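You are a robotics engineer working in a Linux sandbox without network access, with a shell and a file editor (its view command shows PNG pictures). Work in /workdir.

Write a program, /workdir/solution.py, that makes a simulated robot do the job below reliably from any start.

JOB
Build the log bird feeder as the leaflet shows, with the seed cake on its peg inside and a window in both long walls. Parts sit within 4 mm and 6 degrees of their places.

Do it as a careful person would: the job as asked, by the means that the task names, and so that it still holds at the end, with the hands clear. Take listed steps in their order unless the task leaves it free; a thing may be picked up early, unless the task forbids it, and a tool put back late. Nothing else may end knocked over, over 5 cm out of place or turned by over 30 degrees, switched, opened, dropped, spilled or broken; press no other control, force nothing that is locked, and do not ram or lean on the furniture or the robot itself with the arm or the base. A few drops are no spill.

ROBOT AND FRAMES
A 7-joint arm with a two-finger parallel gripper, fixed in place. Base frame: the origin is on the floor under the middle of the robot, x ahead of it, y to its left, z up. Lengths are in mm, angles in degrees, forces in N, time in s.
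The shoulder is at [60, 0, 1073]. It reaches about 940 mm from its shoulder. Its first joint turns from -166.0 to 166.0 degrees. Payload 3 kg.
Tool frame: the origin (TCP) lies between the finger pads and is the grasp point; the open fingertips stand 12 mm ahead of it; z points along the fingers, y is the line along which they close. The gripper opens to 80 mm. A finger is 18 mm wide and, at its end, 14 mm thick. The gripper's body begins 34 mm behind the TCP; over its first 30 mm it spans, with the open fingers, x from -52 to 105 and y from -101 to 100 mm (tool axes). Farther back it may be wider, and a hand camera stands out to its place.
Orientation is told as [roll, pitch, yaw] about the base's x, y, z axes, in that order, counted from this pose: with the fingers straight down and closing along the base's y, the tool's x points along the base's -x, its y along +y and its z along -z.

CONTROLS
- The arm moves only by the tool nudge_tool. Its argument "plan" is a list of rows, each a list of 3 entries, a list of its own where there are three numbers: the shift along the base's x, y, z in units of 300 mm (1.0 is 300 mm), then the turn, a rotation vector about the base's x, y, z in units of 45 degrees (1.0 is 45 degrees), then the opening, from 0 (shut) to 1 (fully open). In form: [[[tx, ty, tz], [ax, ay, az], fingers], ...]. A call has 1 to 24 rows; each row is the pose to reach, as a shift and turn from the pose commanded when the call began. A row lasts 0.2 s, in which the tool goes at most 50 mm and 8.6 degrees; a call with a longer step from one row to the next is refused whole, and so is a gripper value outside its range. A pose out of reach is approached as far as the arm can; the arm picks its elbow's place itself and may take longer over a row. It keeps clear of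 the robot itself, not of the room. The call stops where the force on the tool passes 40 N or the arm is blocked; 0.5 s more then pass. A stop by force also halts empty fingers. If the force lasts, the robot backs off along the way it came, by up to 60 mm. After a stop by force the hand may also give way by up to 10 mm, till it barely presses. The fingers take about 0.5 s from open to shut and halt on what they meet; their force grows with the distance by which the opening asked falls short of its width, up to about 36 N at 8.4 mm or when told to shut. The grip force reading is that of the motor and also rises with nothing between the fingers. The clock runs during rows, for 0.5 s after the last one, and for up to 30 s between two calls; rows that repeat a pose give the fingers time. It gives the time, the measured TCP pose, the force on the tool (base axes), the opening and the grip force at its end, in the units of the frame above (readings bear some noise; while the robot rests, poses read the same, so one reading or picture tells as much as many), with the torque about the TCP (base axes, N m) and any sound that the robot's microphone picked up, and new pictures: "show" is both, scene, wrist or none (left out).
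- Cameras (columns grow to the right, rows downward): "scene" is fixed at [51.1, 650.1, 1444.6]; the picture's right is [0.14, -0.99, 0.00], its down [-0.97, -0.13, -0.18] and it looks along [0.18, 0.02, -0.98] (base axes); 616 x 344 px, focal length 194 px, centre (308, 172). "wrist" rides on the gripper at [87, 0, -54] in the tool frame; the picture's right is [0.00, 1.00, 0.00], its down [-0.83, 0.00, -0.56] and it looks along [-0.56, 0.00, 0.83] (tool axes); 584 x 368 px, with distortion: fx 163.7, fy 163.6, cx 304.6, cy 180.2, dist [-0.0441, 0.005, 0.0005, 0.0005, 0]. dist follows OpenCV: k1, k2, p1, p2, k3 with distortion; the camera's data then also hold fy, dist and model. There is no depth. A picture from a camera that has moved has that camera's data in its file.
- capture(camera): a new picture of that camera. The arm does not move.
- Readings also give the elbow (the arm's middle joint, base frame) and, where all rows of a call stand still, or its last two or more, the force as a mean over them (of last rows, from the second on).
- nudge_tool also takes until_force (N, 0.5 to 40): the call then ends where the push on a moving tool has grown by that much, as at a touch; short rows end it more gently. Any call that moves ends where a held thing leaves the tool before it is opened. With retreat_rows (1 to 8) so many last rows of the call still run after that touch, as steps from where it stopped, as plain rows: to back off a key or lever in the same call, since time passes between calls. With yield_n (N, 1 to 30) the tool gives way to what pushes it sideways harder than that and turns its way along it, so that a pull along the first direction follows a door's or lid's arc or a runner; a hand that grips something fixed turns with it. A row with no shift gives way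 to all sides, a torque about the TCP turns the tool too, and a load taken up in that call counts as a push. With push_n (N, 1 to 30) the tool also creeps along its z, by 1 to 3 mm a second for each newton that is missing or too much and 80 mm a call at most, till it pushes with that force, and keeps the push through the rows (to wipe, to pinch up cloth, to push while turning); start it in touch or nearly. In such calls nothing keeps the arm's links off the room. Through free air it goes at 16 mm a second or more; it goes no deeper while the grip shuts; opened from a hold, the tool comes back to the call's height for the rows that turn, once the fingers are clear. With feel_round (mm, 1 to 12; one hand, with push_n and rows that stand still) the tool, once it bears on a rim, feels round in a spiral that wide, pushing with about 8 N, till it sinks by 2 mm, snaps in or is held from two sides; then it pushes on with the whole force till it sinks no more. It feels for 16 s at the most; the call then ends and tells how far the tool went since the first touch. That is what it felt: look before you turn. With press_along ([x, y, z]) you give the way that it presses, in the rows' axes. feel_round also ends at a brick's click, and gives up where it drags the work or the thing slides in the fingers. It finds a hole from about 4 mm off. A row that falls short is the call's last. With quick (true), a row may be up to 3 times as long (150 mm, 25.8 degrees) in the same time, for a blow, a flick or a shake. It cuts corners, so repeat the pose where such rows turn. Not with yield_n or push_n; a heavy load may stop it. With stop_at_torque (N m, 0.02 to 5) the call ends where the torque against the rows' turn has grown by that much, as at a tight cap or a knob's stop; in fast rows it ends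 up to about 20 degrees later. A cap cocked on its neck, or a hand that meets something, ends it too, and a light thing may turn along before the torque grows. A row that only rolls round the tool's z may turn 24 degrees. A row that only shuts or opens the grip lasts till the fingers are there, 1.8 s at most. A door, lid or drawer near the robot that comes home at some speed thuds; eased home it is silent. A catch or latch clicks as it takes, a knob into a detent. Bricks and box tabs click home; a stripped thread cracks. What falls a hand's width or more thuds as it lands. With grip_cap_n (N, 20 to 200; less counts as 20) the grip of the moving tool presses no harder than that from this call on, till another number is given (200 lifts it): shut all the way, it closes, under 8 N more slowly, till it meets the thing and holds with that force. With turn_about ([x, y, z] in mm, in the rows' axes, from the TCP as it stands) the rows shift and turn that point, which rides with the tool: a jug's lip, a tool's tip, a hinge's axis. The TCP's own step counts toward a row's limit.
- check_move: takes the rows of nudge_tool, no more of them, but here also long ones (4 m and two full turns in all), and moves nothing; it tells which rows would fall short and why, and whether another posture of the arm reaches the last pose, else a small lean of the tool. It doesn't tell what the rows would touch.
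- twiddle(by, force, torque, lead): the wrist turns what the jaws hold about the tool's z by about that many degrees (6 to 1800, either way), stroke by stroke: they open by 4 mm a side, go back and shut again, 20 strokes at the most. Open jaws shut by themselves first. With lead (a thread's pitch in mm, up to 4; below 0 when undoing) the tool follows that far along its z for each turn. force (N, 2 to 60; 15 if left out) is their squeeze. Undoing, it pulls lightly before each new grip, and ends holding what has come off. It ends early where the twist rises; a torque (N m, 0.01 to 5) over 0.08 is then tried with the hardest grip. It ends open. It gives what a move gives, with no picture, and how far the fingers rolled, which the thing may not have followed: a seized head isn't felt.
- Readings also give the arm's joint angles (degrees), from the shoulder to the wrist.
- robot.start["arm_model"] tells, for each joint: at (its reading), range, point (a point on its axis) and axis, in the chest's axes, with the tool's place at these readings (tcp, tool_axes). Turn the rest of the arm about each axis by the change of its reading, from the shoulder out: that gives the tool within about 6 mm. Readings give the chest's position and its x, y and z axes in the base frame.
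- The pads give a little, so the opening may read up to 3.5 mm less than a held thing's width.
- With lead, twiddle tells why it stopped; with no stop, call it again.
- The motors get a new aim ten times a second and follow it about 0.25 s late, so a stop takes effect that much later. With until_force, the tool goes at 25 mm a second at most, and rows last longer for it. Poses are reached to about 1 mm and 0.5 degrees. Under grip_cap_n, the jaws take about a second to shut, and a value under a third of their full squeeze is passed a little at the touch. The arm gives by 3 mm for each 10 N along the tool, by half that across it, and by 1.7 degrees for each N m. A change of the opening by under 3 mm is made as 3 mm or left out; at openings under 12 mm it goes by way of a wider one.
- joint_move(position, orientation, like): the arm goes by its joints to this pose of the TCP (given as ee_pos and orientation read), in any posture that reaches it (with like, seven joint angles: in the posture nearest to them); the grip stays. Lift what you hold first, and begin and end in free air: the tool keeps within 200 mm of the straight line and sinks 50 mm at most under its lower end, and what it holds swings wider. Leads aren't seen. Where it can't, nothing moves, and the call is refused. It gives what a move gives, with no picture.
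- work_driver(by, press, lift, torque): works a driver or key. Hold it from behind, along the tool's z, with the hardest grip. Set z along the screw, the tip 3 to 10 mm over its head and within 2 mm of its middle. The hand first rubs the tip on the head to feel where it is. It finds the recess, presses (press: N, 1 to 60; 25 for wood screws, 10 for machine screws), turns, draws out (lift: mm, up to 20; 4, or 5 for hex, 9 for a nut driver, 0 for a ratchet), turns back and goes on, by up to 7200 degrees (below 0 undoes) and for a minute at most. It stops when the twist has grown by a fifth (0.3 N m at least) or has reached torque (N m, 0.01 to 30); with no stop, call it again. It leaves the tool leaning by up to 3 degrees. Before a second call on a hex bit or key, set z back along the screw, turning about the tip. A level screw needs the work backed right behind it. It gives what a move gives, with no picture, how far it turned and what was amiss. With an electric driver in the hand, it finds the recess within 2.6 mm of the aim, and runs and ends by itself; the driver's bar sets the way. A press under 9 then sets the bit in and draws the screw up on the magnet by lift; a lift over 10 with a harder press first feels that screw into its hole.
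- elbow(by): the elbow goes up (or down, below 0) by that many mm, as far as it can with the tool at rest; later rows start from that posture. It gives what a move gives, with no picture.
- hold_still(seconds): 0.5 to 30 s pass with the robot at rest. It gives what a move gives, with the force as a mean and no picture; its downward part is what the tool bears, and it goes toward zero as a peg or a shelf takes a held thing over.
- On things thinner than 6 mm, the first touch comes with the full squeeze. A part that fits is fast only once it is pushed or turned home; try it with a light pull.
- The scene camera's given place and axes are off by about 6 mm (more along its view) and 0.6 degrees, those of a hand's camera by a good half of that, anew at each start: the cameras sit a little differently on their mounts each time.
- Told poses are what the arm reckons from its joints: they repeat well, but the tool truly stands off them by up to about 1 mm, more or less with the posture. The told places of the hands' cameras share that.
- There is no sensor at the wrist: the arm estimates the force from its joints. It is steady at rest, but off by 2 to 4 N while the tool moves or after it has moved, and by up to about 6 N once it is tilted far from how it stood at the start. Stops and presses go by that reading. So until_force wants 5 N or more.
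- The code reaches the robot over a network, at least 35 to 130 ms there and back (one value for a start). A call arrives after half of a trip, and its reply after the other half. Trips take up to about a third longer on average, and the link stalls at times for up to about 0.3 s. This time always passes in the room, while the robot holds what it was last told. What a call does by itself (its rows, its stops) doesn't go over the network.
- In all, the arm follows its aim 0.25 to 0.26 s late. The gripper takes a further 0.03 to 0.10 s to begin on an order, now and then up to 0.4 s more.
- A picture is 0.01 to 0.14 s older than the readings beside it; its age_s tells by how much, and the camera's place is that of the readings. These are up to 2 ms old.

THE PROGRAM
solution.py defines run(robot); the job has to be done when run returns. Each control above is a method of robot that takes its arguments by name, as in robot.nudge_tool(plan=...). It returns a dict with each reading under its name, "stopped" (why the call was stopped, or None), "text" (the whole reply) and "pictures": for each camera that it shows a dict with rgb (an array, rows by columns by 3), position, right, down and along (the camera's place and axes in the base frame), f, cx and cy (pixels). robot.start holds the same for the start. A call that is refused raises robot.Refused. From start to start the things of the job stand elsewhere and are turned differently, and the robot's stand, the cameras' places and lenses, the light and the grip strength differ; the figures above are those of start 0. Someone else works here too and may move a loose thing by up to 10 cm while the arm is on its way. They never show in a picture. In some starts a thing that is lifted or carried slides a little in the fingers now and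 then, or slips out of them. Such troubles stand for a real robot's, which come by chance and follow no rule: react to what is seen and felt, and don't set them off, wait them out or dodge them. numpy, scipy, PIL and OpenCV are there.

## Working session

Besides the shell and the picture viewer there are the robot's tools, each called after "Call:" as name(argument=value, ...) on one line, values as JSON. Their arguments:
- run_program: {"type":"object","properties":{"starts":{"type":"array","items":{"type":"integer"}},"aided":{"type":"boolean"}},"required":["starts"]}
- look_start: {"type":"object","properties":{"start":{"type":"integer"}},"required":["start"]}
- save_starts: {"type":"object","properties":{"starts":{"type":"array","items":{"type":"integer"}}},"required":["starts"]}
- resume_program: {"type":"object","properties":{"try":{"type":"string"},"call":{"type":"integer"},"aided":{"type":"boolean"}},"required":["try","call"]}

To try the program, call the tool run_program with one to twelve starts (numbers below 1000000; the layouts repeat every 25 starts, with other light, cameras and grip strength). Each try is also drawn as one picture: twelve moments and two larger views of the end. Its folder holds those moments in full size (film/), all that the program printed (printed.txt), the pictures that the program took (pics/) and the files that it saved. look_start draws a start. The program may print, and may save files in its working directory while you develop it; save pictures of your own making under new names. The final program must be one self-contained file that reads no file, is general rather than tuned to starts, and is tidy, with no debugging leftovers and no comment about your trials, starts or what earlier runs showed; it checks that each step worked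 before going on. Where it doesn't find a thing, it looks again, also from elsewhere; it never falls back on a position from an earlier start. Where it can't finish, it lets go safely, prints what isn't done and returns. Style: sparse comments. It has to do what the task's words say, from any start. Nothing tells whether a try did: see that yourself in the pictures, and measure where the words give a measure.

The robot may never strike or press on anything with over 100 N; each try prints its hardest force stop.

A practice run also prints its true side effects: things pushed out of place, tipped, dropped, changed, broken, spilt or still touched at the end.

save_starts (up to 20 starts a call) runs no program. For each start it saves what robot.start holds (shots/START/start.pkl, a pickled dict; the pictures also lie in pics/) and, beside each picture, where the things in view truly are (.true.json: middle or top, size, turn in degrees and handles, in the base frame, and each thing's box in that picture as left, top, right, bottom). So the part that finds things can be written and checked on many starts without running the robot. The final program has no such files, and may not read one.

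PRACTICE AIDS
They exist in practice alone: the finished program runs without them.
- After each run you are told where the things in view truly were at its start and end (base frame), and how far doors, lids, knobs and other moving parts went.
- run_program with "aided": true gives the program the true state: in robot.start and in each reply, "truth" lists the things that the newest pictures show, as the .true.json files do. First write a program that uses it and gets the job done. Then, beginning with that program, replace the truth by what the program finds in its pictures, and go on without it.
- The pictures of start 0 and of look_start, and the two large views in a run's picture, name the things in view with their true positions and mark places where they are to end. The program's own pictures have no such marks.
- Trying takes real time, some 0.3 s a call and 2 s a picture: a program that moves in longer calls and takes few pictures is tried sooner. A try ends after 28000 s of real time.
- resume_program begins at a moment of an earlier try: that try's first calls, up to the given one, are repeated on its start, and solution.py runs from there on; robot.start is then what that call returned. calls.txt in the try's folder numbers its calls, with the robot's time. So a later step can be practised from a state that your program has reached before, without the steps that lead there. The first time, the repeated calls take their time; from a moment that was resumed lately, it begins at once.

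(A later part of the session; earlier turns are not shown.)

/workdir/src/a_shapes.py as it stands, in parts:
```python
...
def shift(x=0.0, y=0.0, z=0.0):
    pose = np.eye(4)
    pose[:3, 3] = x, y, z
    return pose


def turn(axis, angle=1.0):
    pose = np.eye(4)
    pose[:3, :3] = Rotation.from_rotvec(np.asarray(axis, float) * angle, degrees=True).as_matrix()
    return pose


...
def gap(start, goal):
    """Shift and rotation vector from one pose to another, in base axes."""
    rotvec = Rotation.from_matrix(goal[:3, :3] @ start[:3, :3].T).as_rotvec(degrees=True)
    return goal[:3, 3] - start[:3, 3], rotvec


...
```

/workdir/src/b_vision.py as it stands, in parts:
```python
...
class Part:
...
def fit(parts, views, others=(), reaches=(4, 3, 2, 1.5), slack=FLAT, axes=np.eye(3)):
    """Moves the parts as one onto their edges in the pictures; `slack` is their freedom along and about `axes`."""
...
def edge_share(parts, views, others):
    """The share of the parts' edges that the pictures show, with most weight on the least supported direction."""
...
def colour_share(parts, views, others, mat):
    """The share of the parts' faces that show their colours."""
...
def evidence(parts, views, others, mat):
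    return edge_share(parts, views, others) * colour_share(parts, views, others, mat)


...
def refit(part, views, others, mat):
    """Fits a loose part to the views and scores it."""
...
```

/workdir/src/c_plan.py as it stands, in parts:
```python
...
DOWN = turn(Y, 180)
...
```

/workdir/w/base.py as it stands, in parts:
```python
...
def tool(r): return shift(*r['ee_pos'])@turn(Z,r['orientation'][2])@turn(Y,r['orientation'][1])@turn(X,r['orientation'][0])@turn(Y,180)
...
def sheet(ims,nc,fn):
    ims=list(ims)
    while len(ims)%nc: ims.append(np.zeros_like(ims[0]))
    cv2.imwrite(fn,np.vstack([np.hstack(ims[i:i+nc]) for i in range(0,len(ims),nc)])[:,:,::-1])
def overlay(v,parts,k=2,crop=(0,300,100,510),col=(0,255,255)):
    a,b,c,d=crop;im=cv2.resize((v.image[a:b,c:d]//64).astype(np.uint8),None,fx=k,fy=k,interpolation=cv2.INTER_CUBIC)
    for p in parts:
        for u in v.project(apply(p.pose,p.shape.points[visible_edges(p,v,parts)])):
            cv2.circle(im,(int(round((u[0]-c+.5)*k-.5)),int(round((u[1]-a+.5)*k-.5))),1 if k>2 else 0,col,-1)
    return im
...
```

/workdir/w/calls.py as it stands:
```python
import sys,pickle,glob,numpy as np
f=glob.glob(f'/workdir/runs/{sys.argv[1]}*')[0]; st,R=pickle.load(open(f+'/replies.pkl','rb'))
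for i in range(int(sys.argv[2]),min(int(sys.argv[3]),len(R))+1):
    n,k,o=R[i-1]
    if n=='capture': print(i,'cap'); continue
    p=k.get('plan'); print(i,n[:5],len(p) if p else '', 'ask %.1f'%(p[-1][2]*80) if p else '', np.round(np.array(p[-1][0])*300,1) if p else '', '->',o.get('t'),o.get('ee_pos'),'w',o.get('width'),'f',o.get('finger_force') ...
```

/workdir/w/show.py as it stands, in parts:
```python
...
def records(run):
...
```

View /workdir/w/a.png

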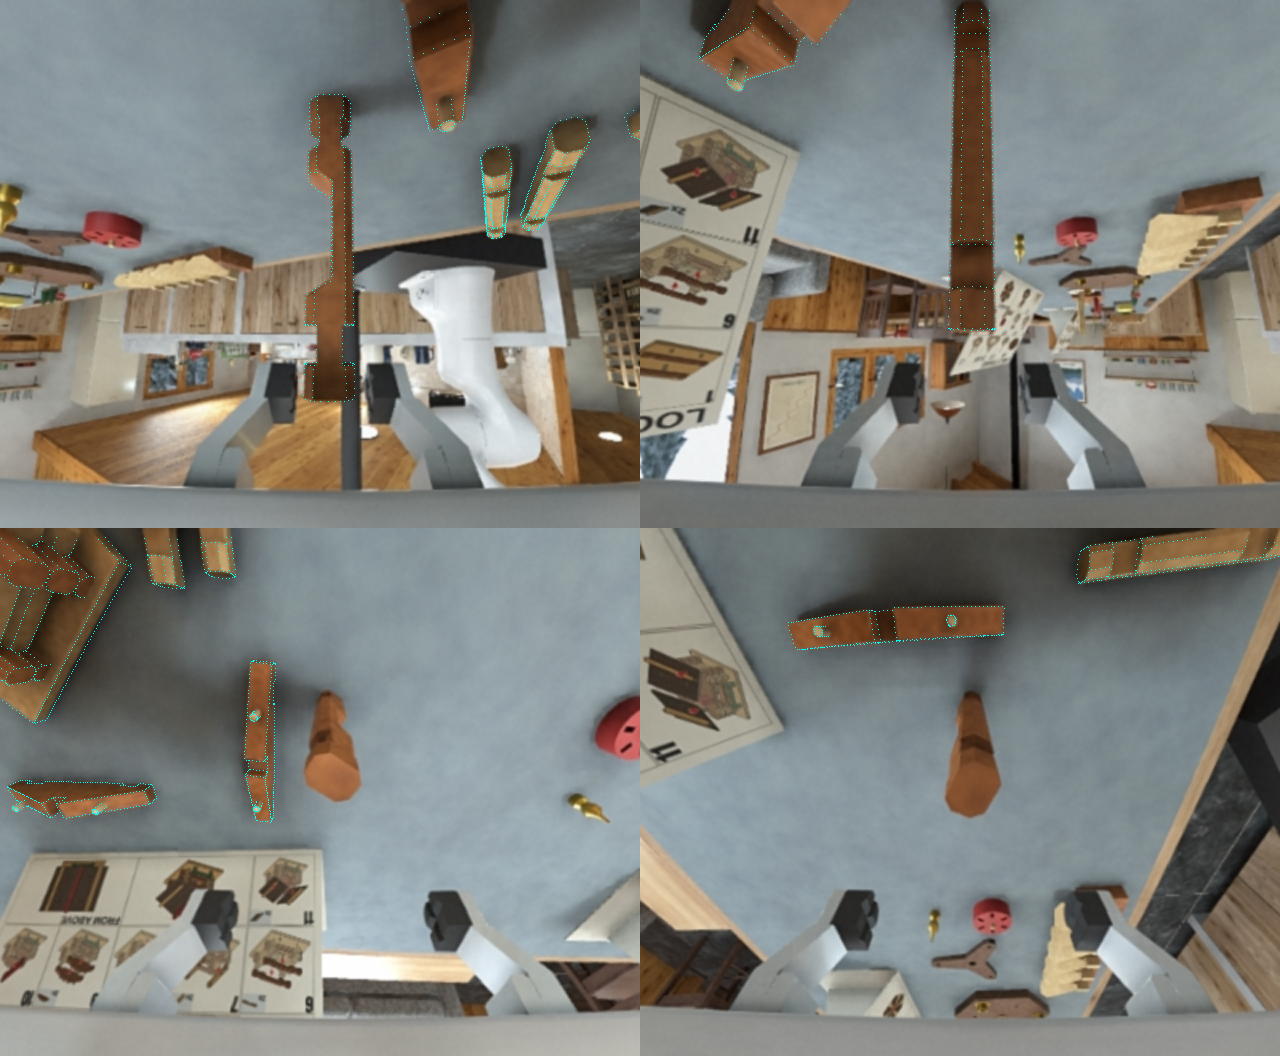

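```bash
cd /workdir/w; cat > t24.py <<'E'
from show import *
rec,get=records('045_start453')
r,v,P=get(60); me=[p for p,(k,q,w) in zip(P,r['parts']) if w=='me'][0]; O=[p for p in P if p is not me]
print('before',edge_share([me],[v],O),colour_share([me],[v],O,r['mat']))
t=refit(copy.copy(me),[v],O,r['mat']); print(t.score,gap(me.pose,t.pose),edge_share([t],[v],O),colour_share([t],[v],O,r['mat']))
for i in (61,62,63,64,65):
    r2,v2,_=get(i); t=refit(copy.copy(me),[v2],O,r['mat']); print(i,t.score,gap(me.pose,t.pose),edge_share([t],[v2],O),colour_share([t],[v2],O,r['mat']))
E
OMP_NUM_THREADS=1 python3 t24.py; grep -n -A45 "=== STEP 4" ../runs/045_start470/log.txt | cut -c1-200; python3 show.py 045_start470 | tr '|' '\n' | grep notch-d | tr '\n' '|'
```

```text
before 0.32448826227492045 0.8752514063208191
0.29397998105401724 (array([-0.32,  0.35,  0.04]), array([-1.06, -0.32,  0.69])) 0.33156916775298007 0.8866324424743652
61 0.6434514159270315 (array([-0.28,  0.46,  0.32]), array([-0.01, -0.01,  1.17])) 0.7029142360669389 0.9154052982727686
62 0.6434514159270315 (array([-0.28,  0.46,  0.32]), array([-0.01, -0.01,  1.17])) 0.7029142360669389 0.9154052982727686
63 0.5581647741930151 (array([-0.01,  0.56,  0.29]), array([-0.11, -0.37,  0.1 ])) 0.6193288987970933 0.9012412875890732
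64 0.6596986068966152 (array([-0.16,  0.88,  0.61]), array([-0.01,  0.01,  0.86])) 0.7280135269545509 0.9061625676878383
65 0.8522272971480714 (array([0.16, 0.32, 0.33]), array([ 0.01, -0.08,  1.37])) 0.9639221956478591 0.8841245704227023
118: 197  321  601 === STEP 4 notch-down log
119- 197  321  604 pick notch-down log [300. 585. 752.] c2.9 at [-27.   0.  23.] dir [ 0.  0. -1.] close [0. 1. 0.] open 32
120- 199  330  611   there True notch-down log 0.79 [-0.22 -0.28 -0.   -0.    0.   -0.07]
121- 202  334  616   grip 17.6 28.6
122- 205  339  626   held 0.56 [ 0.01 -0.01 -0.14 -0.29  0.14 -0.3 ] w 17.6
123- 207  340  629   held 0.53 [-0.06 -0.01  0.01  0.02  0.02  0.01] w 17.6
124- 207  340  629   house True [0.52] [ 0.84  0.32  0.26 -0.   -0.   -0.13]
125- 207  340  630   slot [ 0.12 -0.24  0.   -0.    0.   -0.28]
126- 209  342  633   insert from [-0.53  0.3   9.3   0.12 -0.04 -0.04]
127- 210  344  636      down [ 0.14  0.53  6.2   0.12 -0.04 -0.04] [-0.3, -0.9, 1.3]
128- 211  346  642      ring [ 1.22  0.43  4.45  0.13 -0.14 -0.04] [0.1, -0.9, 0.3]
129- 212  348  647      down [ 1.18  0.43  0.5   0.12 -0.04 -0.04] [0.4, -0.5, 2.2]
130- 212  348  647   inserted 0.5
131- 216  351  653   house True [0.53] [ 0.29 -0.21 -0.05 -0.    0.   -0.02]
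132- 216  351  653   slot [ 0.17 -0.14  0.   -0.    0.   -0.31]
133- 216  351  653     seat notch-down log 0.65 [-0.33  0.34  0.31 -0.01  0.05  0.39] 1.0
134- 216  351  653   seated 0.65 [-0.16  0.2   0.   -0.    0.    0.09]
135- 216  351  653 pick notch-down log [268. 616. 752.] c2.7 at [-27.   0.  20.] dir [ 0.  0. -1.] close [0. 1. 0.] open 40
136- 218  355  659   there True notch-down log 0.74 [-0.39 -0.15 -0.   -0.    0.   -0.02]
137- 221  360  665   grip 17.6 28.6
138- 224  365  677   held 0.16 [-4.64  0.44 -9.04 -0.69 15.59  0.27] w 17.6
139- 224  365  677   SLID notch-down log 0.16 [-4.64  0.44 -9.04 -0.69 15.59  0.27]
140- 224  365  677   SET ASIDE
141- 225  365  680   held 0.23 [ -3.77  -0.1  -15.28   0.08  16.85   0.31] w 17.6
142- 225  365  680   SLID notch-down log 0.23 [ -3.77  -0.1  -15.28   0.08  16.85   0.31]
143- 228  373  697   held 0.06 [-1.96  0.58  4.37  0.63 -2.52  0.27] w 17.6
144- 228  373  697   SLID notch-down log 0.06 [-1.96  0.58  4.37  0.63 -2.52  0.27]
145- 228  373  697   SET ASIDE
146- 229  373  702   held 0.10 [-0.8   0.59  1.45  0.82  0.65  0.03] w 17.6
147- 229  373  702   SLID notch-down log 0.10 [-0.8   0.59  1.45  0.82  0.65  0.03]
148- 231  376  708   held 0.12 [ -4.51  -0.43 -29.17   0.05  12.83  -0.29] w 17.6
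149- 231  376  708   SLID notch-down log 0.12 [ -4.51  -0.43 -29.17   0.05  12.83  -0.29]
150- 231  376  708   SET ASIDE
151- 232  376  712   held 0.12 [  3.39   0.34 -15.04   0.93   6.25  -0.12] w 17.6
152- 232  376  712   SLID notch-down log 0.12 [  3.39   0.34 -15.04   0.93   6.25  -0.12]
153- 234  381  721   held 0.16 [-3.48 -0.03 -2.12 -0.14 12.51  0.07] w 17.6
154- 234  381  721   SLID notch-down log 0.16 [-3.48 -0.03 -2.12 -0.14 12.51  0.07]
155- 234  381  721   SET ASIDE
156- 235  381  724   held 0.19 [-3.65 -0.06 -0.76 -2.48  4.81 -0.03] w 17.6
157- 235  381  724   SLID notch-down log 0.19 [-3.65 -0.06 -0.76 -2.48  4.81 -0.03]
158- 237  384  730   held 0.18 [-0.84 -0.44  2.89 -1.34 -3.02 -0.22] w 17.6
159- 237  384  730   SLID notch-down log 0.18 [-0.84 -0.44  2.89 -1.34 -3.02 -0.22]
160- 239  392  741 SOUND thud
161- 241  393  744   there False notch-down log 0.18 [ 0.  0.  0. -0.  0.  0.]
162- 241  393  744   SEARCH [('notch-up log', 1)] [592.   20.  822.9]
163- 243  398  753    spotted 1 (260, 0.55, (0,)) [('notch-up log', array([645., -55., 749.]), 0.63, array([0., 1., 0.]), False)]
 44 there notch-d | 45 held notch-d | 46 held notch-d | 47 slot notch-d | 49 seated notch-d | 50 there notch-d | 51 held notch-d | 52 held notch-d | 53 held notch-d | 54 held notch-d | 55 held notch-d | 56 held notch-d | 57 held notch-d | 58 held notch-d | 59 held notch-d | 60 there notch-d | 62 there notch-d | 64 held notch-d | 65 held notch-d | 66 there notch-d | 67 there notch-d | 68 held notch-d | 69 held notch-d | 70 there notch-d | 71 there notch-d | 72 held notch-d | 73 held notch-d | 74 slot notch-d | 76 seated notch-d |
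```

```bash
cd /workdir/w; grep -A70 "=== STEP 4" ../runs/045_start458/log.txt | cut -c1-200 | sed -n 18,60p;  python3 show.py 045_start458 | tr '|' '\n' | grep notch-d | tr '\n' '|'; for s in 449 450 451; do echo == $s; grep -E "SET ASIDE|SLID|FAILED|STOP|SEARCH |NOT|MOVED" ../runs/045_start$s/log.txt | cut -c1-150; done
```

```text
 235  427  791   there True notch-down log 0.65 [ 1.06  0.29  0.    0.   -0.    0.12]
 238  431  795   grip 17.7 29.8
 239  432  797   SET ASIDE
 240  432  799   held 0.33 [-1.59 -1.32 -1.    0.46 -0.92  1.99] w 17.4
 240  432  799   SLID notch-down log 0.33 [-1.59 -1.32 -1.    0.46 -0.92  1.99]
 242  436  804   held 0.46 [-0.88  2.44 -0.04  7.27 -0.09 -0.4 ] w 17.2
 242  436  804   SLID notch-down log 0.46 [-0.88  2.44 -0.04  7.27 -0.09 -0.4 ]
 247  441  811   there True notch-down log 0.71 [ 2.54  0.89  0.    0.   -0.   -0.63]
 247  441  811 pick notch-down log [305. 574. 752.] c2.7 at [-27.   0.  20.] dir [ 0.  0. -1.] close [0. 1. 0.] open 40
 249  444  815   there True notch-down log 0.77 [-0.88  0.12  0.    0.   -0.   -0.05]
 252  448  820   grip 17.7 29.4
 255  454  831   held 0.61 [-0.03  0.28  0.32 -0.07 -0.01  0.18] w 17.7
 257  455  835   held 0.58 [-0.17 -0.27 -0.02 -0.08  0.13 -0.15] w 17.7
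 257  455  835   house True [0.46] [ 0.1   0.98  0.18  0.   -0.    0.03]
 257  455  835   slot [ 0.28  0.12  0.   -0.   -0.    0.38]
 259  456  838   insert from [ 0.17 -1.07  8.89 -0.05  0.22  0.19]
 260  458  841      down [-0.19 -1.13  6.19 -0.05  0.22  0.19] [-1.1, 0.1, 1.0]
 261  460  847      ring [-0.01 -1.21  5.55 -0.25  0.52  0.19] [-0.2, 0.2, 3.7]
 262  463  854      ring [ 1.07 -0.53  4.24  0.05  0.32  0.29] [-1.2, -1.9, 0.0]
 263  465  859      down [ 1.19 -0.13  0.39  0.05  0.22  0.39] [-1.5, -0.2, 0.4]
 263  465  859   inserted 0.4
 267  468  866   house True [0.5] [-0.47  0.05  0.47  0.   -0.    0.11]
 267  468  866   slot [-0.21 -0.13  0.    0.    0.    0.38]
 267  468  866     seat notch-down log 0.70 [-0.2  -0.07  0.1   0.01  0.16 -0.29] 0.6
 267  468  866   seated 0.70 [-0.42 -0.2   0.    0.    0.    0.09]
 267  468  866 === STEP 5 short log
 267  468  866 pick short log [136. 591. 752.] c1.3 at [ 0.  0. 20.] dir [ 0.  0. -1.] close [0. 1. 0.] open 40
 269  473  873   there True short log 0.82 [-0.37 -0.08  0.    0.    0.   -0.01]
 272  478  877   grip 17.2 28.6
 275  483  887   held 0.54 [-0.18  0.19  0.22  0.13  0.02  0.02] w 17.2
 277  484  890   held 0.56 [ 0.04  0.05 -0.02  0.09 -0.01  0.03] w 17.2
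 277  484  890   house True [0.49] [-0.47 -0.33  0.68 -0.   -0.   -0.05]
 277  484  890   slot [ 0.11 -0.47  0.    0.    0.   -0.13]
 279  486  893   insert from [0.68 0.59 9.04 0.12 0.21 0.26]
 280  488  896      down [ 0.92  0.23 -0.76  0.12  0.11  0.26] [-1.6, -0.9, 3.7]
 280  488  896   inserted -0.8
 284  492  904   house True [0.52] [ 0.02  0.14 -0.38 -0.   -0.   -0.07]
 284  492  904   slot [ 0.17 -0.44  0.    0.    0.   -0.09]
 284  492  904     seat short log 0.76 [-0.15  0.42  0.08  0.19  0.17  0.24] 0.7
 284  492  904   seated 0.76 [ 0.02 -0.03  0.    0.    0.    0.15]
 284  492  905 pick short log [ 96. 661. 752.] c2.0 at [-0.  0. 23.] dir [ 0.  0. -1.] close [0. 1. 0.] open 40
 286  497  910   there True short log 0.70 [-0.03 -0.01  0.    0.   -0.   -0.19]
 289  502  915   grip 17.2 28.7
 5 spot notch-d | 6 spot notch-d | 7 spot notch-d | 8 spot notch-d | 9 spot notch-d | 29 there notch-d | 53 there notch-d | 54 held notch-d | 55 held notch-d | 56 slot notch-d | 58 seated notch-d | 59 there notch-d | 60 held notch-d | 61 held notch-d | 62 there notch-d | 63 there notch-d | 64 held notch-d | 65 held notch-d | 66 slot notch-d | 68 seated notch-d |== 449
  58  132  305 STOP stopped in row 3: the held thing left the tool; the commanded pose is now the measured one [645.4, 103.7, 758.0] [0.8, -0.4, 0.6] 
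  62  139  319   SLID cake 0.30 [-0.05 -0.55 -0.12 -0.12  0.7  -0.  ]
  76  158  352   SEARCH [] [301.21 275.59 752.25]
  78  159  356   PICK FAILED 80.0
 289  470  892   SET ASIDE
 314  510  992   INSERT FAILED 2.1
 328  539 1079   INSERT FAILED 2.6
 338  558 1136   INSERT FAILED 3.7
 350  581 1191   INSERT FAILED 3.7
 360  600 1237   INSERT FAILED 4.1
== 450
  53  106  278   SEARCH [('notch-up log', 1)] [404.87 502.84 757.78]
  71  173  414   SLID cake 0.25 [ 0.05 -0.21  0.21 -0.12  0.13  0.  ]
  73  174  417   SLID cake 0.29 [ 0.12  0.34 -0.19  0.22 -0.35 -0.  ]
== 451
  72  157  340   SLID cake 0.22 [ 0.14 -0.66  0.22 -1.95 -0.74  0.  ]
 124  235  472 STOP stopped in row 8: the held thing left the tool; the commanded pose is now the measured one [701.8, 121.0, 847.3] [0.6, 1.1, -1.3] 
 124  235  472   TRAVEL FAILED [583.26  -2.81 832.7   12.74   0.1    0.1 ] [653.35  10.57 846.95  -8.47   0.3    0.3 ] [24.5, 35.9, -15.1, 103.0, 13.6
 125  235  473   SEARCH [('notch-up log', 1)] [665.75 118.78 839.45]
 150  273  532   SET ASIDE
 153  276  540   SLID notch-up log 0.35 [ 0.28  1.72  0.54  2.63 -0.59  1.02]
 165  298  564   SET ASIDE
 181  330  613   SET ASIDE
 269  459  838   SET ASIDE
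 283  475  864   SET ASIDE
 298  500  901   SET ASIDE
 314  528  948   SET ASIDE
 399  653 1176   SET ASIDE
```

```bash
cd /workdir/w; K=1.3 C=0,330,130,460 N=3 python3 show.py 045_start470 50 51 52 53 54 55 56 58 59; sed -n 160,200p ../runs/045_start470/log.txt | cut -c1-170; grep -A95 "=== STEP 5" ../runs/045_start449/log.txt | cut -c1-150 | sed -n 20,95p
```

```text
 239  392  741 SOUND thud
 241  393  744   there False notch-down log 0.18 [ 0.  0.  0. -0.  0.  0.]
 241  393  744   SEARCH [('notch-up log', 1)] [592.   20.  822.9]
 243  398  753    spotted 1 (260, 0.55, (0,)) [('notch-up log', array([645., -55., 749.]), 0.63, array([0., 1., 0.]), False)]
 243  398  753   SEARCHED [('notch-up log', array([645., -55., 749.]), 0.63, array([0., 1., 0.]), False)] missing []
 243  398  753 pick notch-down log [645. -55. 749.] c79.9 at [-45.  -7.  12.] dir [ 0.71  0.71 -0.  ] close [ 0. -0. -1.] open 46
 246  408  762   there True notch-down log 0.76 [-0.87 -0.   -0.37  0.    0.02  0.  ]
 246  408  762   there False perch 0.76 [ 0.  0.  0.  0. -0.  0.]
 249  413  766   grip 23.4 28.9
 250  414  768   SET ASIDE
 251  414  770   held 0.59 [ 0.63 -0.52 -0.39  0.22  0.07  0.34] w 23.4
 253  419  781   held 0.75 [-0.38  0.12  0.02 -0.28 -0.15  0.23] w 23.4
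 258  426  790   there True notch-down log 0.66 [-0.13 -0.97 -0.6  -2.09 -0.17  0.19]
 258  426  791 pick notch-down log [724.  -3. 823.] c29.0 at [-54.  -0.  16.] dir [ 0.71  0.   -0.71] close [ 0. -1.  0.] open 40
 261  434  800   there True notch-down log 0.54 [ 0.88 -0.73  0.24  1.08 -1.06 -0.07]
 264  439  805   grip 17.6 29.2
 265  440  807   SET ASIDE
 266  440  808   held 0.53 [-0.81 -0.09 -0.6  -0.03  1.38  0.22] w 17.6
 269  447  824   held 0.62 [-0.08 -0.15 -0.03 -0.01 -0.1  -0.09] w 17.6
 274  453  834   there True notch-down log 0.75 [ 0.26  0.29  0.    0.   -0.   -0.  ]
 274  453  835 pick notch-down log [196. 404. 752.] c2.7 at [-27.   0.  20.] dir [ 0.  0. -1.] close [ 0. -1.  0.] open 40
 276  456  838   there True notch-down log 0.61 [ 0.17  0.23 -0.   -0.   -0.   -0.11]
 279  461  843   grip 17.6 28.8
 282  466  855   held 0.50 [ 0.13 -0.39  0.18 -0.06 -0.06  0.06] w 17.6
 284  467  859   held 0.44 [-0.11  0.07  0.1   0.05  0.07 -0.02] w 17.6
 284  467  859   house True [0.49] [-0.11  0.25  0.21  0.    0.    0.04]
 284  467  859   slot [ 0.16 -0.11  0.   -0.    0.   -0.3 ]
 286  469  863   insert from [-0.06  0.27  9.26 -0.1   0.11  0.22]
 287  471  866      down [-0.69  0.07 -0.49 -0.    0.01  0.22] [-1.5, 0.1, 4.0]
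 287  471  866   inserted -0.5
 291  474  874   house True [0.54] [ 0.09  0.49 -0.06  0.    0.    0.01]
 291  474  874   slot [-0.19  0.07  0.    0.    0.   -0.25]
 291  474  874     seat notch-down log 0.68 [-0.07 -0.68  0.13 -0.09 -0.2   0.2 ] 1.0
 291  474  874   seated 0.68 [-0.26 -0.61  0.    0.    0.   -0.05]
 291  474  874 === STEP 5 short log
 291  474  874 pick short log [111. 562. 752.] c1.3 at [ 0.  0. 20.] dir [ 0.  0. -1.] close [0. 1. 0.] open 40
 293  479  879   there True short log 0.79 [ 0.02 -0.57 -0.    0.    0.    0.01]
 296  484  883   grip 17.4 29.1
 299  490  894   held 0.64 [-0.11  0.2   0.35 -0.13  0.12  0.15] w 17.4
 301  491  897   held 0.63 [-0.    0.11 -0.03  0.02  0.01  0.04] w 17.4
 301  491  898   house True [0.51] [-0.71 -0.98 -0.24  0.    0.    0.02]
 259  424  816   held 0.63 [-0.05  0.14  0.01  0.09  0.04  0.01] w 17.3
 259  424  817   house True [0.45] [-0.02  0.27 -0.64 -0.   -0.    0.03]
 259  424  817   slot [-0.03 -0.01  0.   -0.   -0.    0.21]
 261  427  820   insert from [-0.23  0.53  8.87  0.09 -0.03 -0.27]
 262  428  823      down [ 0.19  0.28  0.17  0.19 -0.03 -0.27] [-0.4, 1.0, 5.1]
 262  428  823   inserted 0.2
 266  432  830   house True [0.47] [ 0.38 -0.09  0.45 -0.    0.   -0.06]
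 266  432  830   slot [-0.01 -0.02  0.   -0.   -0.    0.17]
 266  432  830     seat short log 0.73 [-0.06 -0.19  0.57  0.27  0.13 -0.25] 0.8
 266  432  830   seated 0.73 [-0.07 -0.21  0.   -0.   -0.   -0.07]
 266  432  830 === STEP 6 perch
 266  432  831 pick perch [372. 182. 758.] c6.0 at [ 0.  0. 32.] dir [ 0.  0. -1.] close [0. 1. 0.] open 32
 268  438  838   there True perch 0.57 [-0.41  0.04  0.    0.   -0.   -0.13]
 271  443  843   grip 9.1 31.3
 274  447  851   held 0.53 [-0.23  0.07  0.54  0.31  0.04 -0.23] w 9.1
 276  448  854   held 0.45 [ 0.13  0.08 -0.11  0.02 -0.15 -0.  ] w 9.1
 276  448  856   house True [0.3, 0.3] [-0.17  0.4  -0.34 -0.   -0.    0.06]
 276  448  856   slot [ 0.  0. -0. -0. -0.  0.]
 278  451  861   insert from [ 0.46  0.51 14.56 -0.17  0.19 -0.41]
 279  454  866      down [ 0.03  0.51  1.06 -0.17  0.19 -0.41] [1.8, -0.9, 0.8]
 279  454  866   inserted 1.1
 283  458  873   house True [0.38] [ 0.08  0.06 -0.09 -0.   -0.   -0.05]
 283  458  873   slot [ 0.  0.  0. -0. -0.  0.]
 283  458  873     seat perch 0.52 [ 0.18  0.21  0.84 -0.03 -0.02 -0.45] 1.0
 283  458  873   seated 0.52 [ 0.18  0.21 -0.    0.   -0.   -0.45]
 283  458  873 === STEP 7 gable
 283  458  875 pick gable [569. 464. 765.] c3.0 at [-18.   0.  47.] dir [ 0.  0. -1.] close [0. 1. 0.] open 40
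 285  462  881   there True gable 0.50 [-0.34 -0.07 -0.    0.    0.   -0.09]
 285  462  883   house True [0.32, 0.31] [ 0.53 -0.39  1.06 -0.   -0.    0.04]
 288  469  890   grip 17.5 30.7
 289  470  892   SET ASIDE
 290  470  894   held 0.38 [-0.42 -0.4  -0.72 -0.4   0.42 -0.03] w 17.5
 292  474  904   held 0.38 [ 0.12  0.07  0.01  0.04 -0.03 -0.03] w 17.5
 297  482  915   there True gable 0.46 [-0.39  0.38  0.    0.   -0.   -0.17]
 297  482  915 pick gable [388. 644. 765.] c0.0 at [ 0.  0. 26.] dir [ 0.  0. -1.] close [0. 1. 0.] open 40
 299  484  919   there True gable 0.46 [-0.4   0.01 -0.    0.   -0.    0.09]
 299  484  919   there True gable 0.42 [ 0.66 -1.    0.   -0.    0.    0.28]
 302  488  925   grip 17.7 31.0
 305  493  937   held 0.48 [-0.16 -0.04 -0.85 -0.    0.35 -0.17] w 17.7
 307  494  941   held 0.44 [-0.25  0.04 -0.87  0.02  0.78  0.03] w 17.7
 307  494  941   house True [0.41] [-0.06 -0.17 -0.27 -0.   -0.   -0.09]
 307  494  941   slot [ 0.12 -0.57 -0.    0.    0.   -0.54]
 309  496  945   insert from [-0.42  0.4   8.56  0.12  0.13 -0.19]
 310  498  949      down [ 0.37 -0.37  2.26  0.12  0.13 -0.29] [1.1, -0.3, 1.3]
 311  501  957      ring [ 0.51  0.51  2.36 -0.28  0.23  0.4 ] [1.2, -0.8, 2.3]
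 312  503  967      ring [1.41 0.38 1.76 0.02 0.43 0.4 ] [1.1, 0.3, 2.5]
 313  507  979      ring [1.49 0.26 1.96 0.22 0.13 0.31] [2.2, 0.6, 1.9]
 314  510  992      ring [2.48 0.18 2.06 0.02 0.13 0.2 ] [1.0, 0.2, -1.4]
 314  510  992   INSERT FAILED 2.1
 317  513  999   held 0.40 [-1.4   0.22  0.48  0.5   2.67 -0.2 ] w 17.7
 317  513  999   house True [0.4] [-0.09  0.04  0.31 -0.   -0.   -0.12]
 317  513  999   slot [ 0.06 -0.58 -0.    0.    0.   -0.54]
 319  515 1004   insert from [-0.42  0.5   9.52  0.01  0.31 -0.2 ]
 320  517 1008      down [-0.74  0.07  4.42  0.01  0.41 -0.5 ] [1.6, 0.5, 2.3]
 321  520 1015      ring [-0.44  0.43  4.12  0.01  0.51 -0.2 ] [0.8, -0.3, 4.6]
 322  522 1024      ring [ 0.66  0.51  3.82  0.01  0.41 -0.1 ] [2.6, 0.0, 2.8]
 323  526 1033      ring [ 0.64  0.4   3.32 -0.09  0.61 -0.21] [3.3, 1.0, 2.6]
 324  527 1040      down [ 0.8   0.61  3.32 -0.09  0.41 -0.31] [2.3, 0.8, 1.6]
 325  529 1048      ring [-0.28  0.69  3.22 -0.19  0.31  0.39] [1.4, 0.4, 2.9]
 326  532 1056      ring [ 0.09  0.69  3.02 -0.19  0.41  0.39] [-0.4, 0.6, 2.2]
 327  535 1066      ring [ 0.36  0.53  2.72 -0.09  0.31  0.39] [-0.2, 0.9, 3.1]
 328  539 1079      ring [0.57 0.6  2.62 0.21 0.31 0.41] [1.1, -1.3, 2.8]
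 328  539 1079   INSERT FAILED 2.6
 331  541 1085   held 0.45 [-0.67 -0.08 -0.02 -0.19  1.92  0.06] w 17.7
 331  541 1087   house True [0.31, 0.31] [-0.2  -0.36 -0.12 -0.    0.    0.28]
 331  541 1087   slot [ 0.11 -0.58 -0.    0.    0.   -0.54]
 333  545 1092   insert from [-0.61  0.41  8.53 -0.17  0.03 -0.13]
 334  546 1097      down [-0.43 -0.08  4.13 -0.17  0.73 -0.33] [0.6, 0.2, 1.6]
 335  549 1104      ring [-1.19  0.48  4.03  0.12  0.53  0.2 ] [2.5, -0.6, 3.7]
 336  551 1112      ring [-0.35  0.73  3.93 -0.28  0.53  0.26] [2.7, 1.3, 3.7]
 337  555 1122      ring [0.31 0.78 3.93 0.12 0.33 0.4 ] [-0.1, 0.2, 4.4]
 338  558 1136      ring [ 0.62  0.48  3.73 -0.08  0.43  0.28] [0.8, 0.6, 4.4]
 338  558 1136   INSERT FAILED 3.7
 341  562 1142   held 0.46 [-0.15  0.05  0.12  0.16  0.89  0.  ] w 17.7
 343  563 1146   held 0.41 [-0.03  0.01 -0.01 -0.1   0.01 -0.02] w 17.7
 343  563 1147   house True [0.31, 0.31] [-0.05  0.26 -0.6  -0.    0.   -0.06]
```

View /workdir/w/a.png

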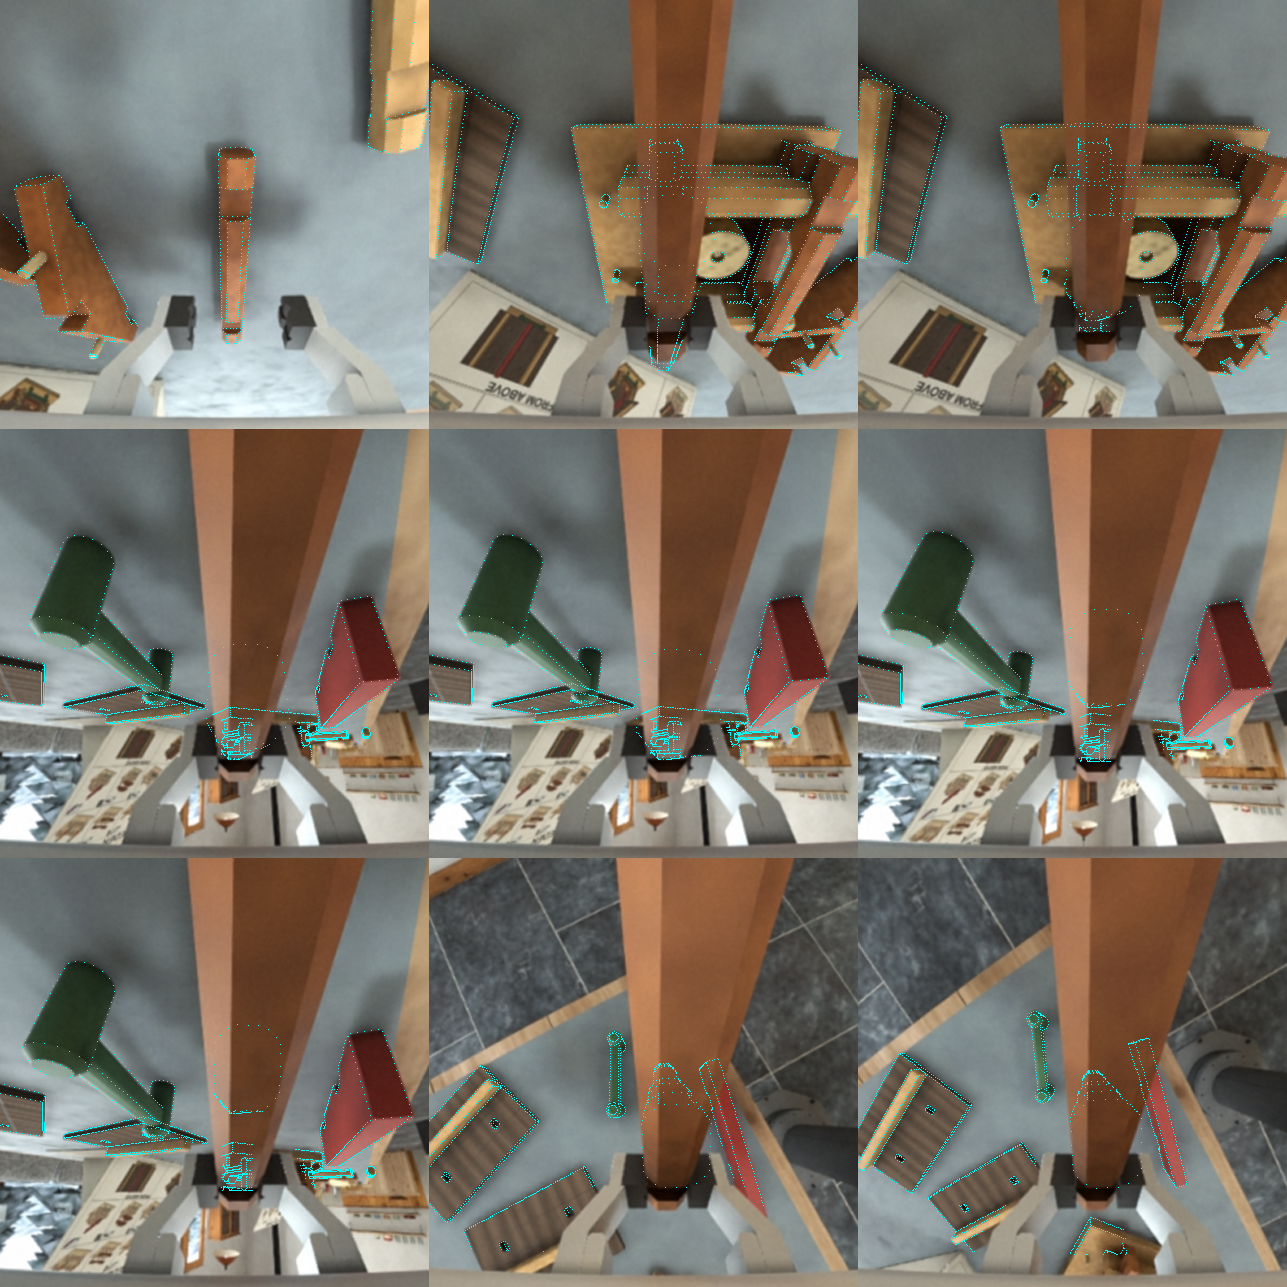

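```bash
cd /workdir/w; cat > t25.py <<'E'
from show import *
rec,get=records('045_start470')
ims=[]
r,v,P=get(45); ims.append(overlay(v,[p for p,(k,q,w) in zip(P,r['parts']) if w=='me'],1.6,(0,330,160,440)))
r0,v0,P0=get(50); me0=[p for p,(k,q,w) in zip(P0,r0['parts']) if w=='me'][0]
r,v,P=get(51); me=[p for p,(k,q,w) in zip(P,r['parts']) if w=='me'][0]; O=[p for p in P if p is not me]
ims.append(overlay(v,[],1.6,(0,330,160,440)))
H=inv(v.tool)@me.pose; print(H)
res=[]
for flip in (0,180):
  H0=inv(shift(-27,0,20)@turn(Z,flip)@DOWN)
  for dx in range(-48,49,8):
    for sunk in (0,6,12):
      for pitch in range(-40,41,8):
        t=Part(me.kind,v.tool@shift(dx,0,sunk)@turn(Y,pitch)@H0)
        fit([t],[v],O,(7,5,3,2,1.5),(4,1,4,1,4,1),v.tool[:3,:3]); t.score=evidence([t],[v],O,r['mat']); res.append((t.score,flip,dx,sunk,pitch,t,np.concatenate(gap(H0,inv(v.tool)@t.pose))))
res.sort(key=lambda a:-a[0])
for a in res[:8]: print(a[:5],a[6])
ims.append(overlay(v,[res[0][5]],1.6,(0,330,160,440)))
sheet(ims,3,'a.png')
E
OMP_NUM_THREADS=1 python3 t25.py; python3 calls.py 045_start470 217 225 | cut -c1-250
```

```text
[[ -0.96   0.01  -0.27 -22.38]
 [  0.     1.     0.01   0.48]
 [  0.27   0.01  -0.96  28.29]
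 [  0.     0.     0.     1.  ]]
(0.6021152590562606, 180, 32, 0, 0) [34.33 -0.34 -0.74  0.48  0.19 -0.59]
(0.6006898679772044, 180, 32, 6, -8) [34.24 -0.32 -0.67  0.43  0.17 -0.6 ]
(0.5952627869556475, 180, 24, 6, 0) [33.86 -0.34 -0.67  0.53  0.35 -0.61]
(0.5949362650192926, 180, 40, 0, -8) [35.02 -0.4  -0.91  0.6  -0.11 -0.59]
(0.39568582764237753, 180, 32, 0, -8) [27.95 -0.28 -1.15  0.38 -1.76 -0.29]
(0.3726215038282143, 180, 24, 0, 8) [31.03 -0.13 -1.37  0.18  2.62 -0.51]
(0.366213494703134, 180, 24, 0, 0) [24.77 -0.3  -1.    0.58 -0.27 -0.55]
(0.34751440486991386, 180, 32, 6, 0) [42.86 -0.41 -0.66  0.48  0.94 -0.66]
217 nudge 12 ask 40.0 [-163.3  288.4  -52.3] -> 354.8 [246.8, 597.5, 814.7] w 39.6 f 0.1 [-0.8, 0.3, 0.5] 
218 cap
219 nudge 1 ask 40.0 [ -0.   -0.1 -14.8] -> 355.9 [247.0, 597.7, 799.8] w 39.6 f 0.1 [-0.1, -0.3, -0.1] 
220 nudge 9 ask 40.0 [  0.   0. -40.] -> 358.2 [247.1, 597.4, 759.2] w 39.6 f 0.1 [-0.6, -0.9, -0.3] 
221 nudge 3 ask 0.0 [0. 0. 0.] -> 359.6 [246.9, 597.4, 759.3] w 17.6 f 28.6 [-1.0, -0.9, 0.0] 
222 nudge 3 ask 0.0 [ 0.  0. 30.] -> 360.8 [246.8, 596.9, 789.4] w 17.6 f 29.7 [0.6, 0.4, -0.5] 
223 nudge 16 ask 0.0 [ 249.8 -303.9   66.6] -> 364.7 [496.7, 293.3, 855.3] w 17.6 f 28.5 [-0.2, -0.6, 0.5] 
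224 cap
225 cap
```

View /workdir/w/a.png

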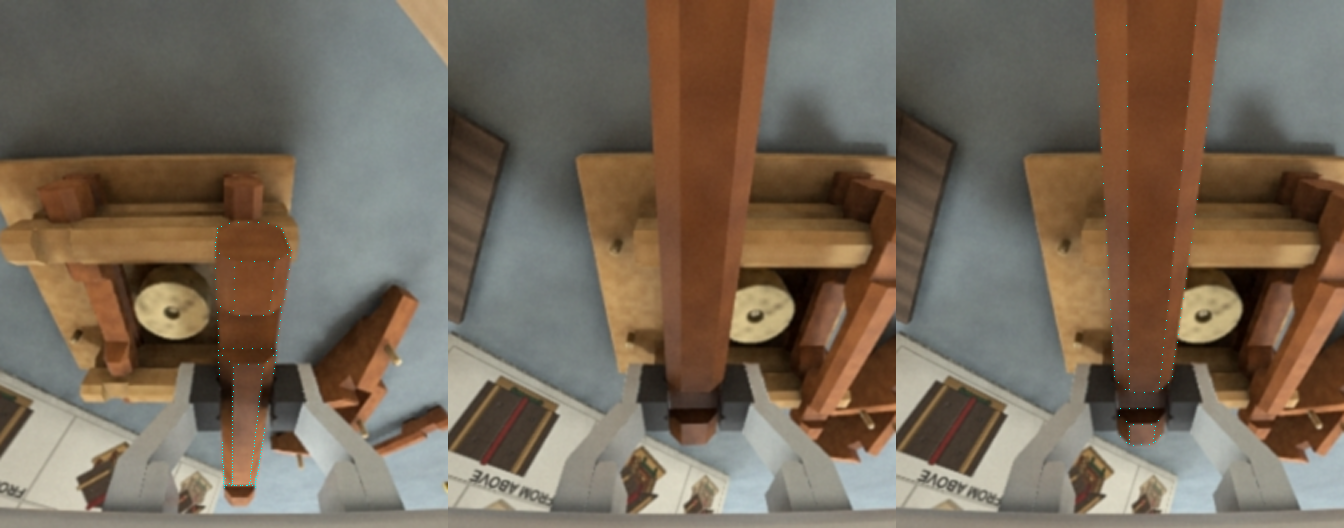

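```bash
cd /workdir/w; grep -A150 "=== STEP 7" ../runs/045_start449/log.txt | cut -c1-150 | sed -n 48,110p; for f in ../runs/04[2-5]_*/log.txt; do n=$(grep -c "INSERT FAILED" $f); [ $n -gt 0 ] && echo $f $n $(grep -B40 "INSERT FAILED" $f | grep -o "pick [a-z-]*" | tail -1); done
```

```text
 338  558 1136   INSERT FAILED 3.7
 341  562 1142   held 0.46 [-0.15  0.05  0.12  0.16  0.89  0.  ] w 17.7
 343  563 1146   held 0.41 [-0.03  0.01 -0.01 -0.1   0.01 -0.02] w 17.7
 343  563 1147   house True [0.31, 0.31] [-0.05  0.26 -0.6  -0.    0.   -0.06]
 343  563 1147   slot [ 0.06 -0.59 -0.    0.    0.   -0.53]
 345  567 1153   insert from [-0.98  0.84  8.66 -0.41  0.13 -0.23]
 346  569 1156      down [-0.86  0.67  4.45 -0.01  0.63 -0.28] [-0.1, 0.7, 2.8]
 347  571 1164      ring [-1.08  1.07  4.45 -0.21  0.33 -0.4 ] [0.8, 0.2, 3.6]
 348  574 1171      ring [ 0.01  0.85  4.15 -0.11  0.43 -0.39] [1.8, -0.8, 2.7]
 349  577 1181      ring [0.43 1.42 3.95 0.18 0.43 0.14] [2.0, -0.4, 1.3]
 350  581 1191      ring [0.7  1.07 3.65 0.18 0.63 0.04] [1.3, 0.9, 1.7]
 350  581 1191   INSERT FAILED 3.7
 353  583 1196   held 0.40 [-0.28 -0.15  0.2  -0.13  0.89 -0.06] w 17.7
 353  583 1198   house True [0.34, 0.34] [ 0.13  0.29 -0.15 -0.    0.   -0.02]
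 353  583 1198   slot [ 0.12 -0.59 -0.    0.    0.   -0.52]
 355  587 1203   insert from [-0.96  1.34  8.45 -0.05  0.43 -0.03]
 356  588 1206      down [-1.21  0.93  4.44  0.15  0.53 -0.2 ] [1.7, 2.1, 1.5]
 357  591 1211      ring [-1.15  0.27  4.15 -0.05  0.43 -0.33] [2.1, 1.0, 3.7]
 358  594 1217      ring [-0.12  0.71  4.25 -0.05  0.33 -0.33] [2.4, 1.6, 2.6]
 359  597 1226      ring [0.77 0.91 4.04 0.05 0.53 0.09] [1.1, 1.3, 2.5]
 360  600 1237      ring [ 1.15  0.59  4.15 -0.05  0.33 -0.03] [2.3, -1.5, 3.7]
 360  600 1237   INSERT FAILED 4.1
 363  602 1242   held 0.37 [-0.43 -0.13  0.14 -0.02  0.94 -0.07] w 17.7
 363  602 1244   house True [0.33, 0.34] [-0.1   0.24  0.39 -0.   -0.    0.11]
 363  602 1244   slot [ 0.15 -0.56 -0.    0.    0.   -0.46]
 365  606 1249   insert from [-1.21  1.08  8.61 -0.17  0.07 -0.17]
 366  608 1253      down [-1.32  0.68  4.7   0.03  0.47 -0.24] [0.6, 0.7, 2.2]
 367  610 1260      ring [-1.27  1.24  4.2   0.03  0.67 -0.24] [1.4, 0.8, 3.3]
 368  613 1267      ring [ 0.09  1.03  3.9  -0.17  0.47  0.03] [1.4, 0.6, 2.8]
 369  616 1274      ring [ 0.31  0.91  3.8   0.03  0.47 -0.04] [1.8, 1.1, 3.0]
 370  618 1278      down [ 0.24  0.88  1.8   0.13  0.47 -0.13] [-0.1, 2.3, 3.5]
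 371  620 1284      ring [-0.66  0.83  1.6   0.03  0.57  0.46] [1.2, 1.2, 5.6]
 372  623 1293      ring [-0.35  0.81  1.6   0.13  0.37  0.37] [1.7, 0.7, 6.0]
 373  626 1301      ring [ 1.45  1.09  0.41 -0.07 -0.33  0.34] [2.4, 0.9, 1.6]
 374  627 1304      down [ 1.43  0.59 -0.59 -0.07 -0.43  0.54] [1.4, 0.0, 5.2]
 374  627 1304   inserted -0.6
 378  631 1312   house True [0.35, 0.35] [-0.3  -0.37 -1.04 -0.   -0.   -0.13]
 378  631 1312   slot [-0.22  0.57 -0.01 -0.   -0.   -0.44]
 378  631 1312     seat gable 0.41 [-1.66  0.33  0.52  0.15 -0.08  0.58] 2.2
 378  631 1312   seated 0.41 [-1.87  0.91 -0.01 -0.   -0.    0.14]
 378  631 1312 pick gable [430. 540. 765.] c1.7 at [36.  0. 30.] dir [-0.17  0.   -0.98] close [0. 1. 0.] open 40
 380  638 1318   there True gable 0.72 [-0.46  0.63 -0.    0.    0.   -0.3 ]
 383  642 1323   grip 17.7 31.2
 386  648 1334   held 0.60 [-0.17 -0.06 -0.41 -0.2   0.45 -0.31] w 17.7
 388  649 1337   held 0.56 [ 0.    0.04 -0.02  0.   -0.05  0.11] w 17.7
 388  649 1338   house True [0.2, 0.21] [ 0.78 -0.43  1.08  0.    0.    0.22]
 388  649 1338   slot [ 0.4  -0.59 -0.01  0.    0.   -0.44]
 390  653 1343   insert from [-1.39  1.42  8.3   0.1  -0.   -0.02]
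 391  654 1348      down [-1.03  0.78  5.45  0.1   0.4  -0.12] [-0.9, 0.9, 0.6]
 392  656 1355      ring [-0.91  1.08  5.39 -0.3   0.3  -0.15] [0.8, -0.2, 1.8]
 393  659 1362      ring [ 0.2   1.38  4.67 -0.1   0.6   0.02] [1.5, 0.8, 1.2]
 394  663 1371      ring [ 1.33  1.05  3.83 -0.2   0.2   0.14] [0.6, 1.4, -0.3]
 395  664 1375      down [ 1.12  0.82 -0.47 -0.1   0.2   0.02] [1.2, 1.0, 2.7]
 395  664 1375   inserted -0.5
 399  668 1383   house True [0.32, 0.32] [-0.21 -0.17  0.08  0.    0.   -0.06]
 399  668 1383   slot [-0.45  0.62 -0.01 -0.   -0.   -0.45]
 399  668 1383     seat gable 0.71 [-0.23  0.21 -0.33 -0.03  0.1   0.27] 0.8
 399  668 1383   seated 0.71 [-0.68  0.84 -0.01 -0.   -0.   -0.19]
 399  668 1383 === STEP 8 ridge
 399  668 1387 pick ridge [555.  51. 760.] c0.0 at [ 0.  0. 20.] dir [ 0.  0. -1.] close [ 0. -1.  0.] open 36
 402  680 1395   there True ridge 0.78 [ 1.02 -0.36  0.   -0.   -0.    0.19]
 405  685 1403   grip 13.7 30.9
 408  689 1411   held 0.56 [ 0.59 -0.22  0.04 -0.38  0.1  -0.43] w 13.7
../runs/043_start427/log.txt 1 pick cake
../runs/043_start428/log.txt 1 pick notch-up
../runs/043_start429/log.txt 1 pick notch-up
../runs/043_start430/log.txt 2 pick roof
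../runs/043_start433/log.txt 1 pick short
../runs/043_start436/log.txt 1 pick short
../runs/044_start439/log.txt 1 pick roof
../runs/044_start440/log.txt 2 pick ridge
../runs/044_start441/log.txt 1 pick short
../runs/044_start444/log.txt 4 pick perch
../runs/044_start445/log.txt 4 pick gable
../runs/045_start449/log.txt 5 pick gable
../runs/045_start457/log.txt 2 pick gable
```

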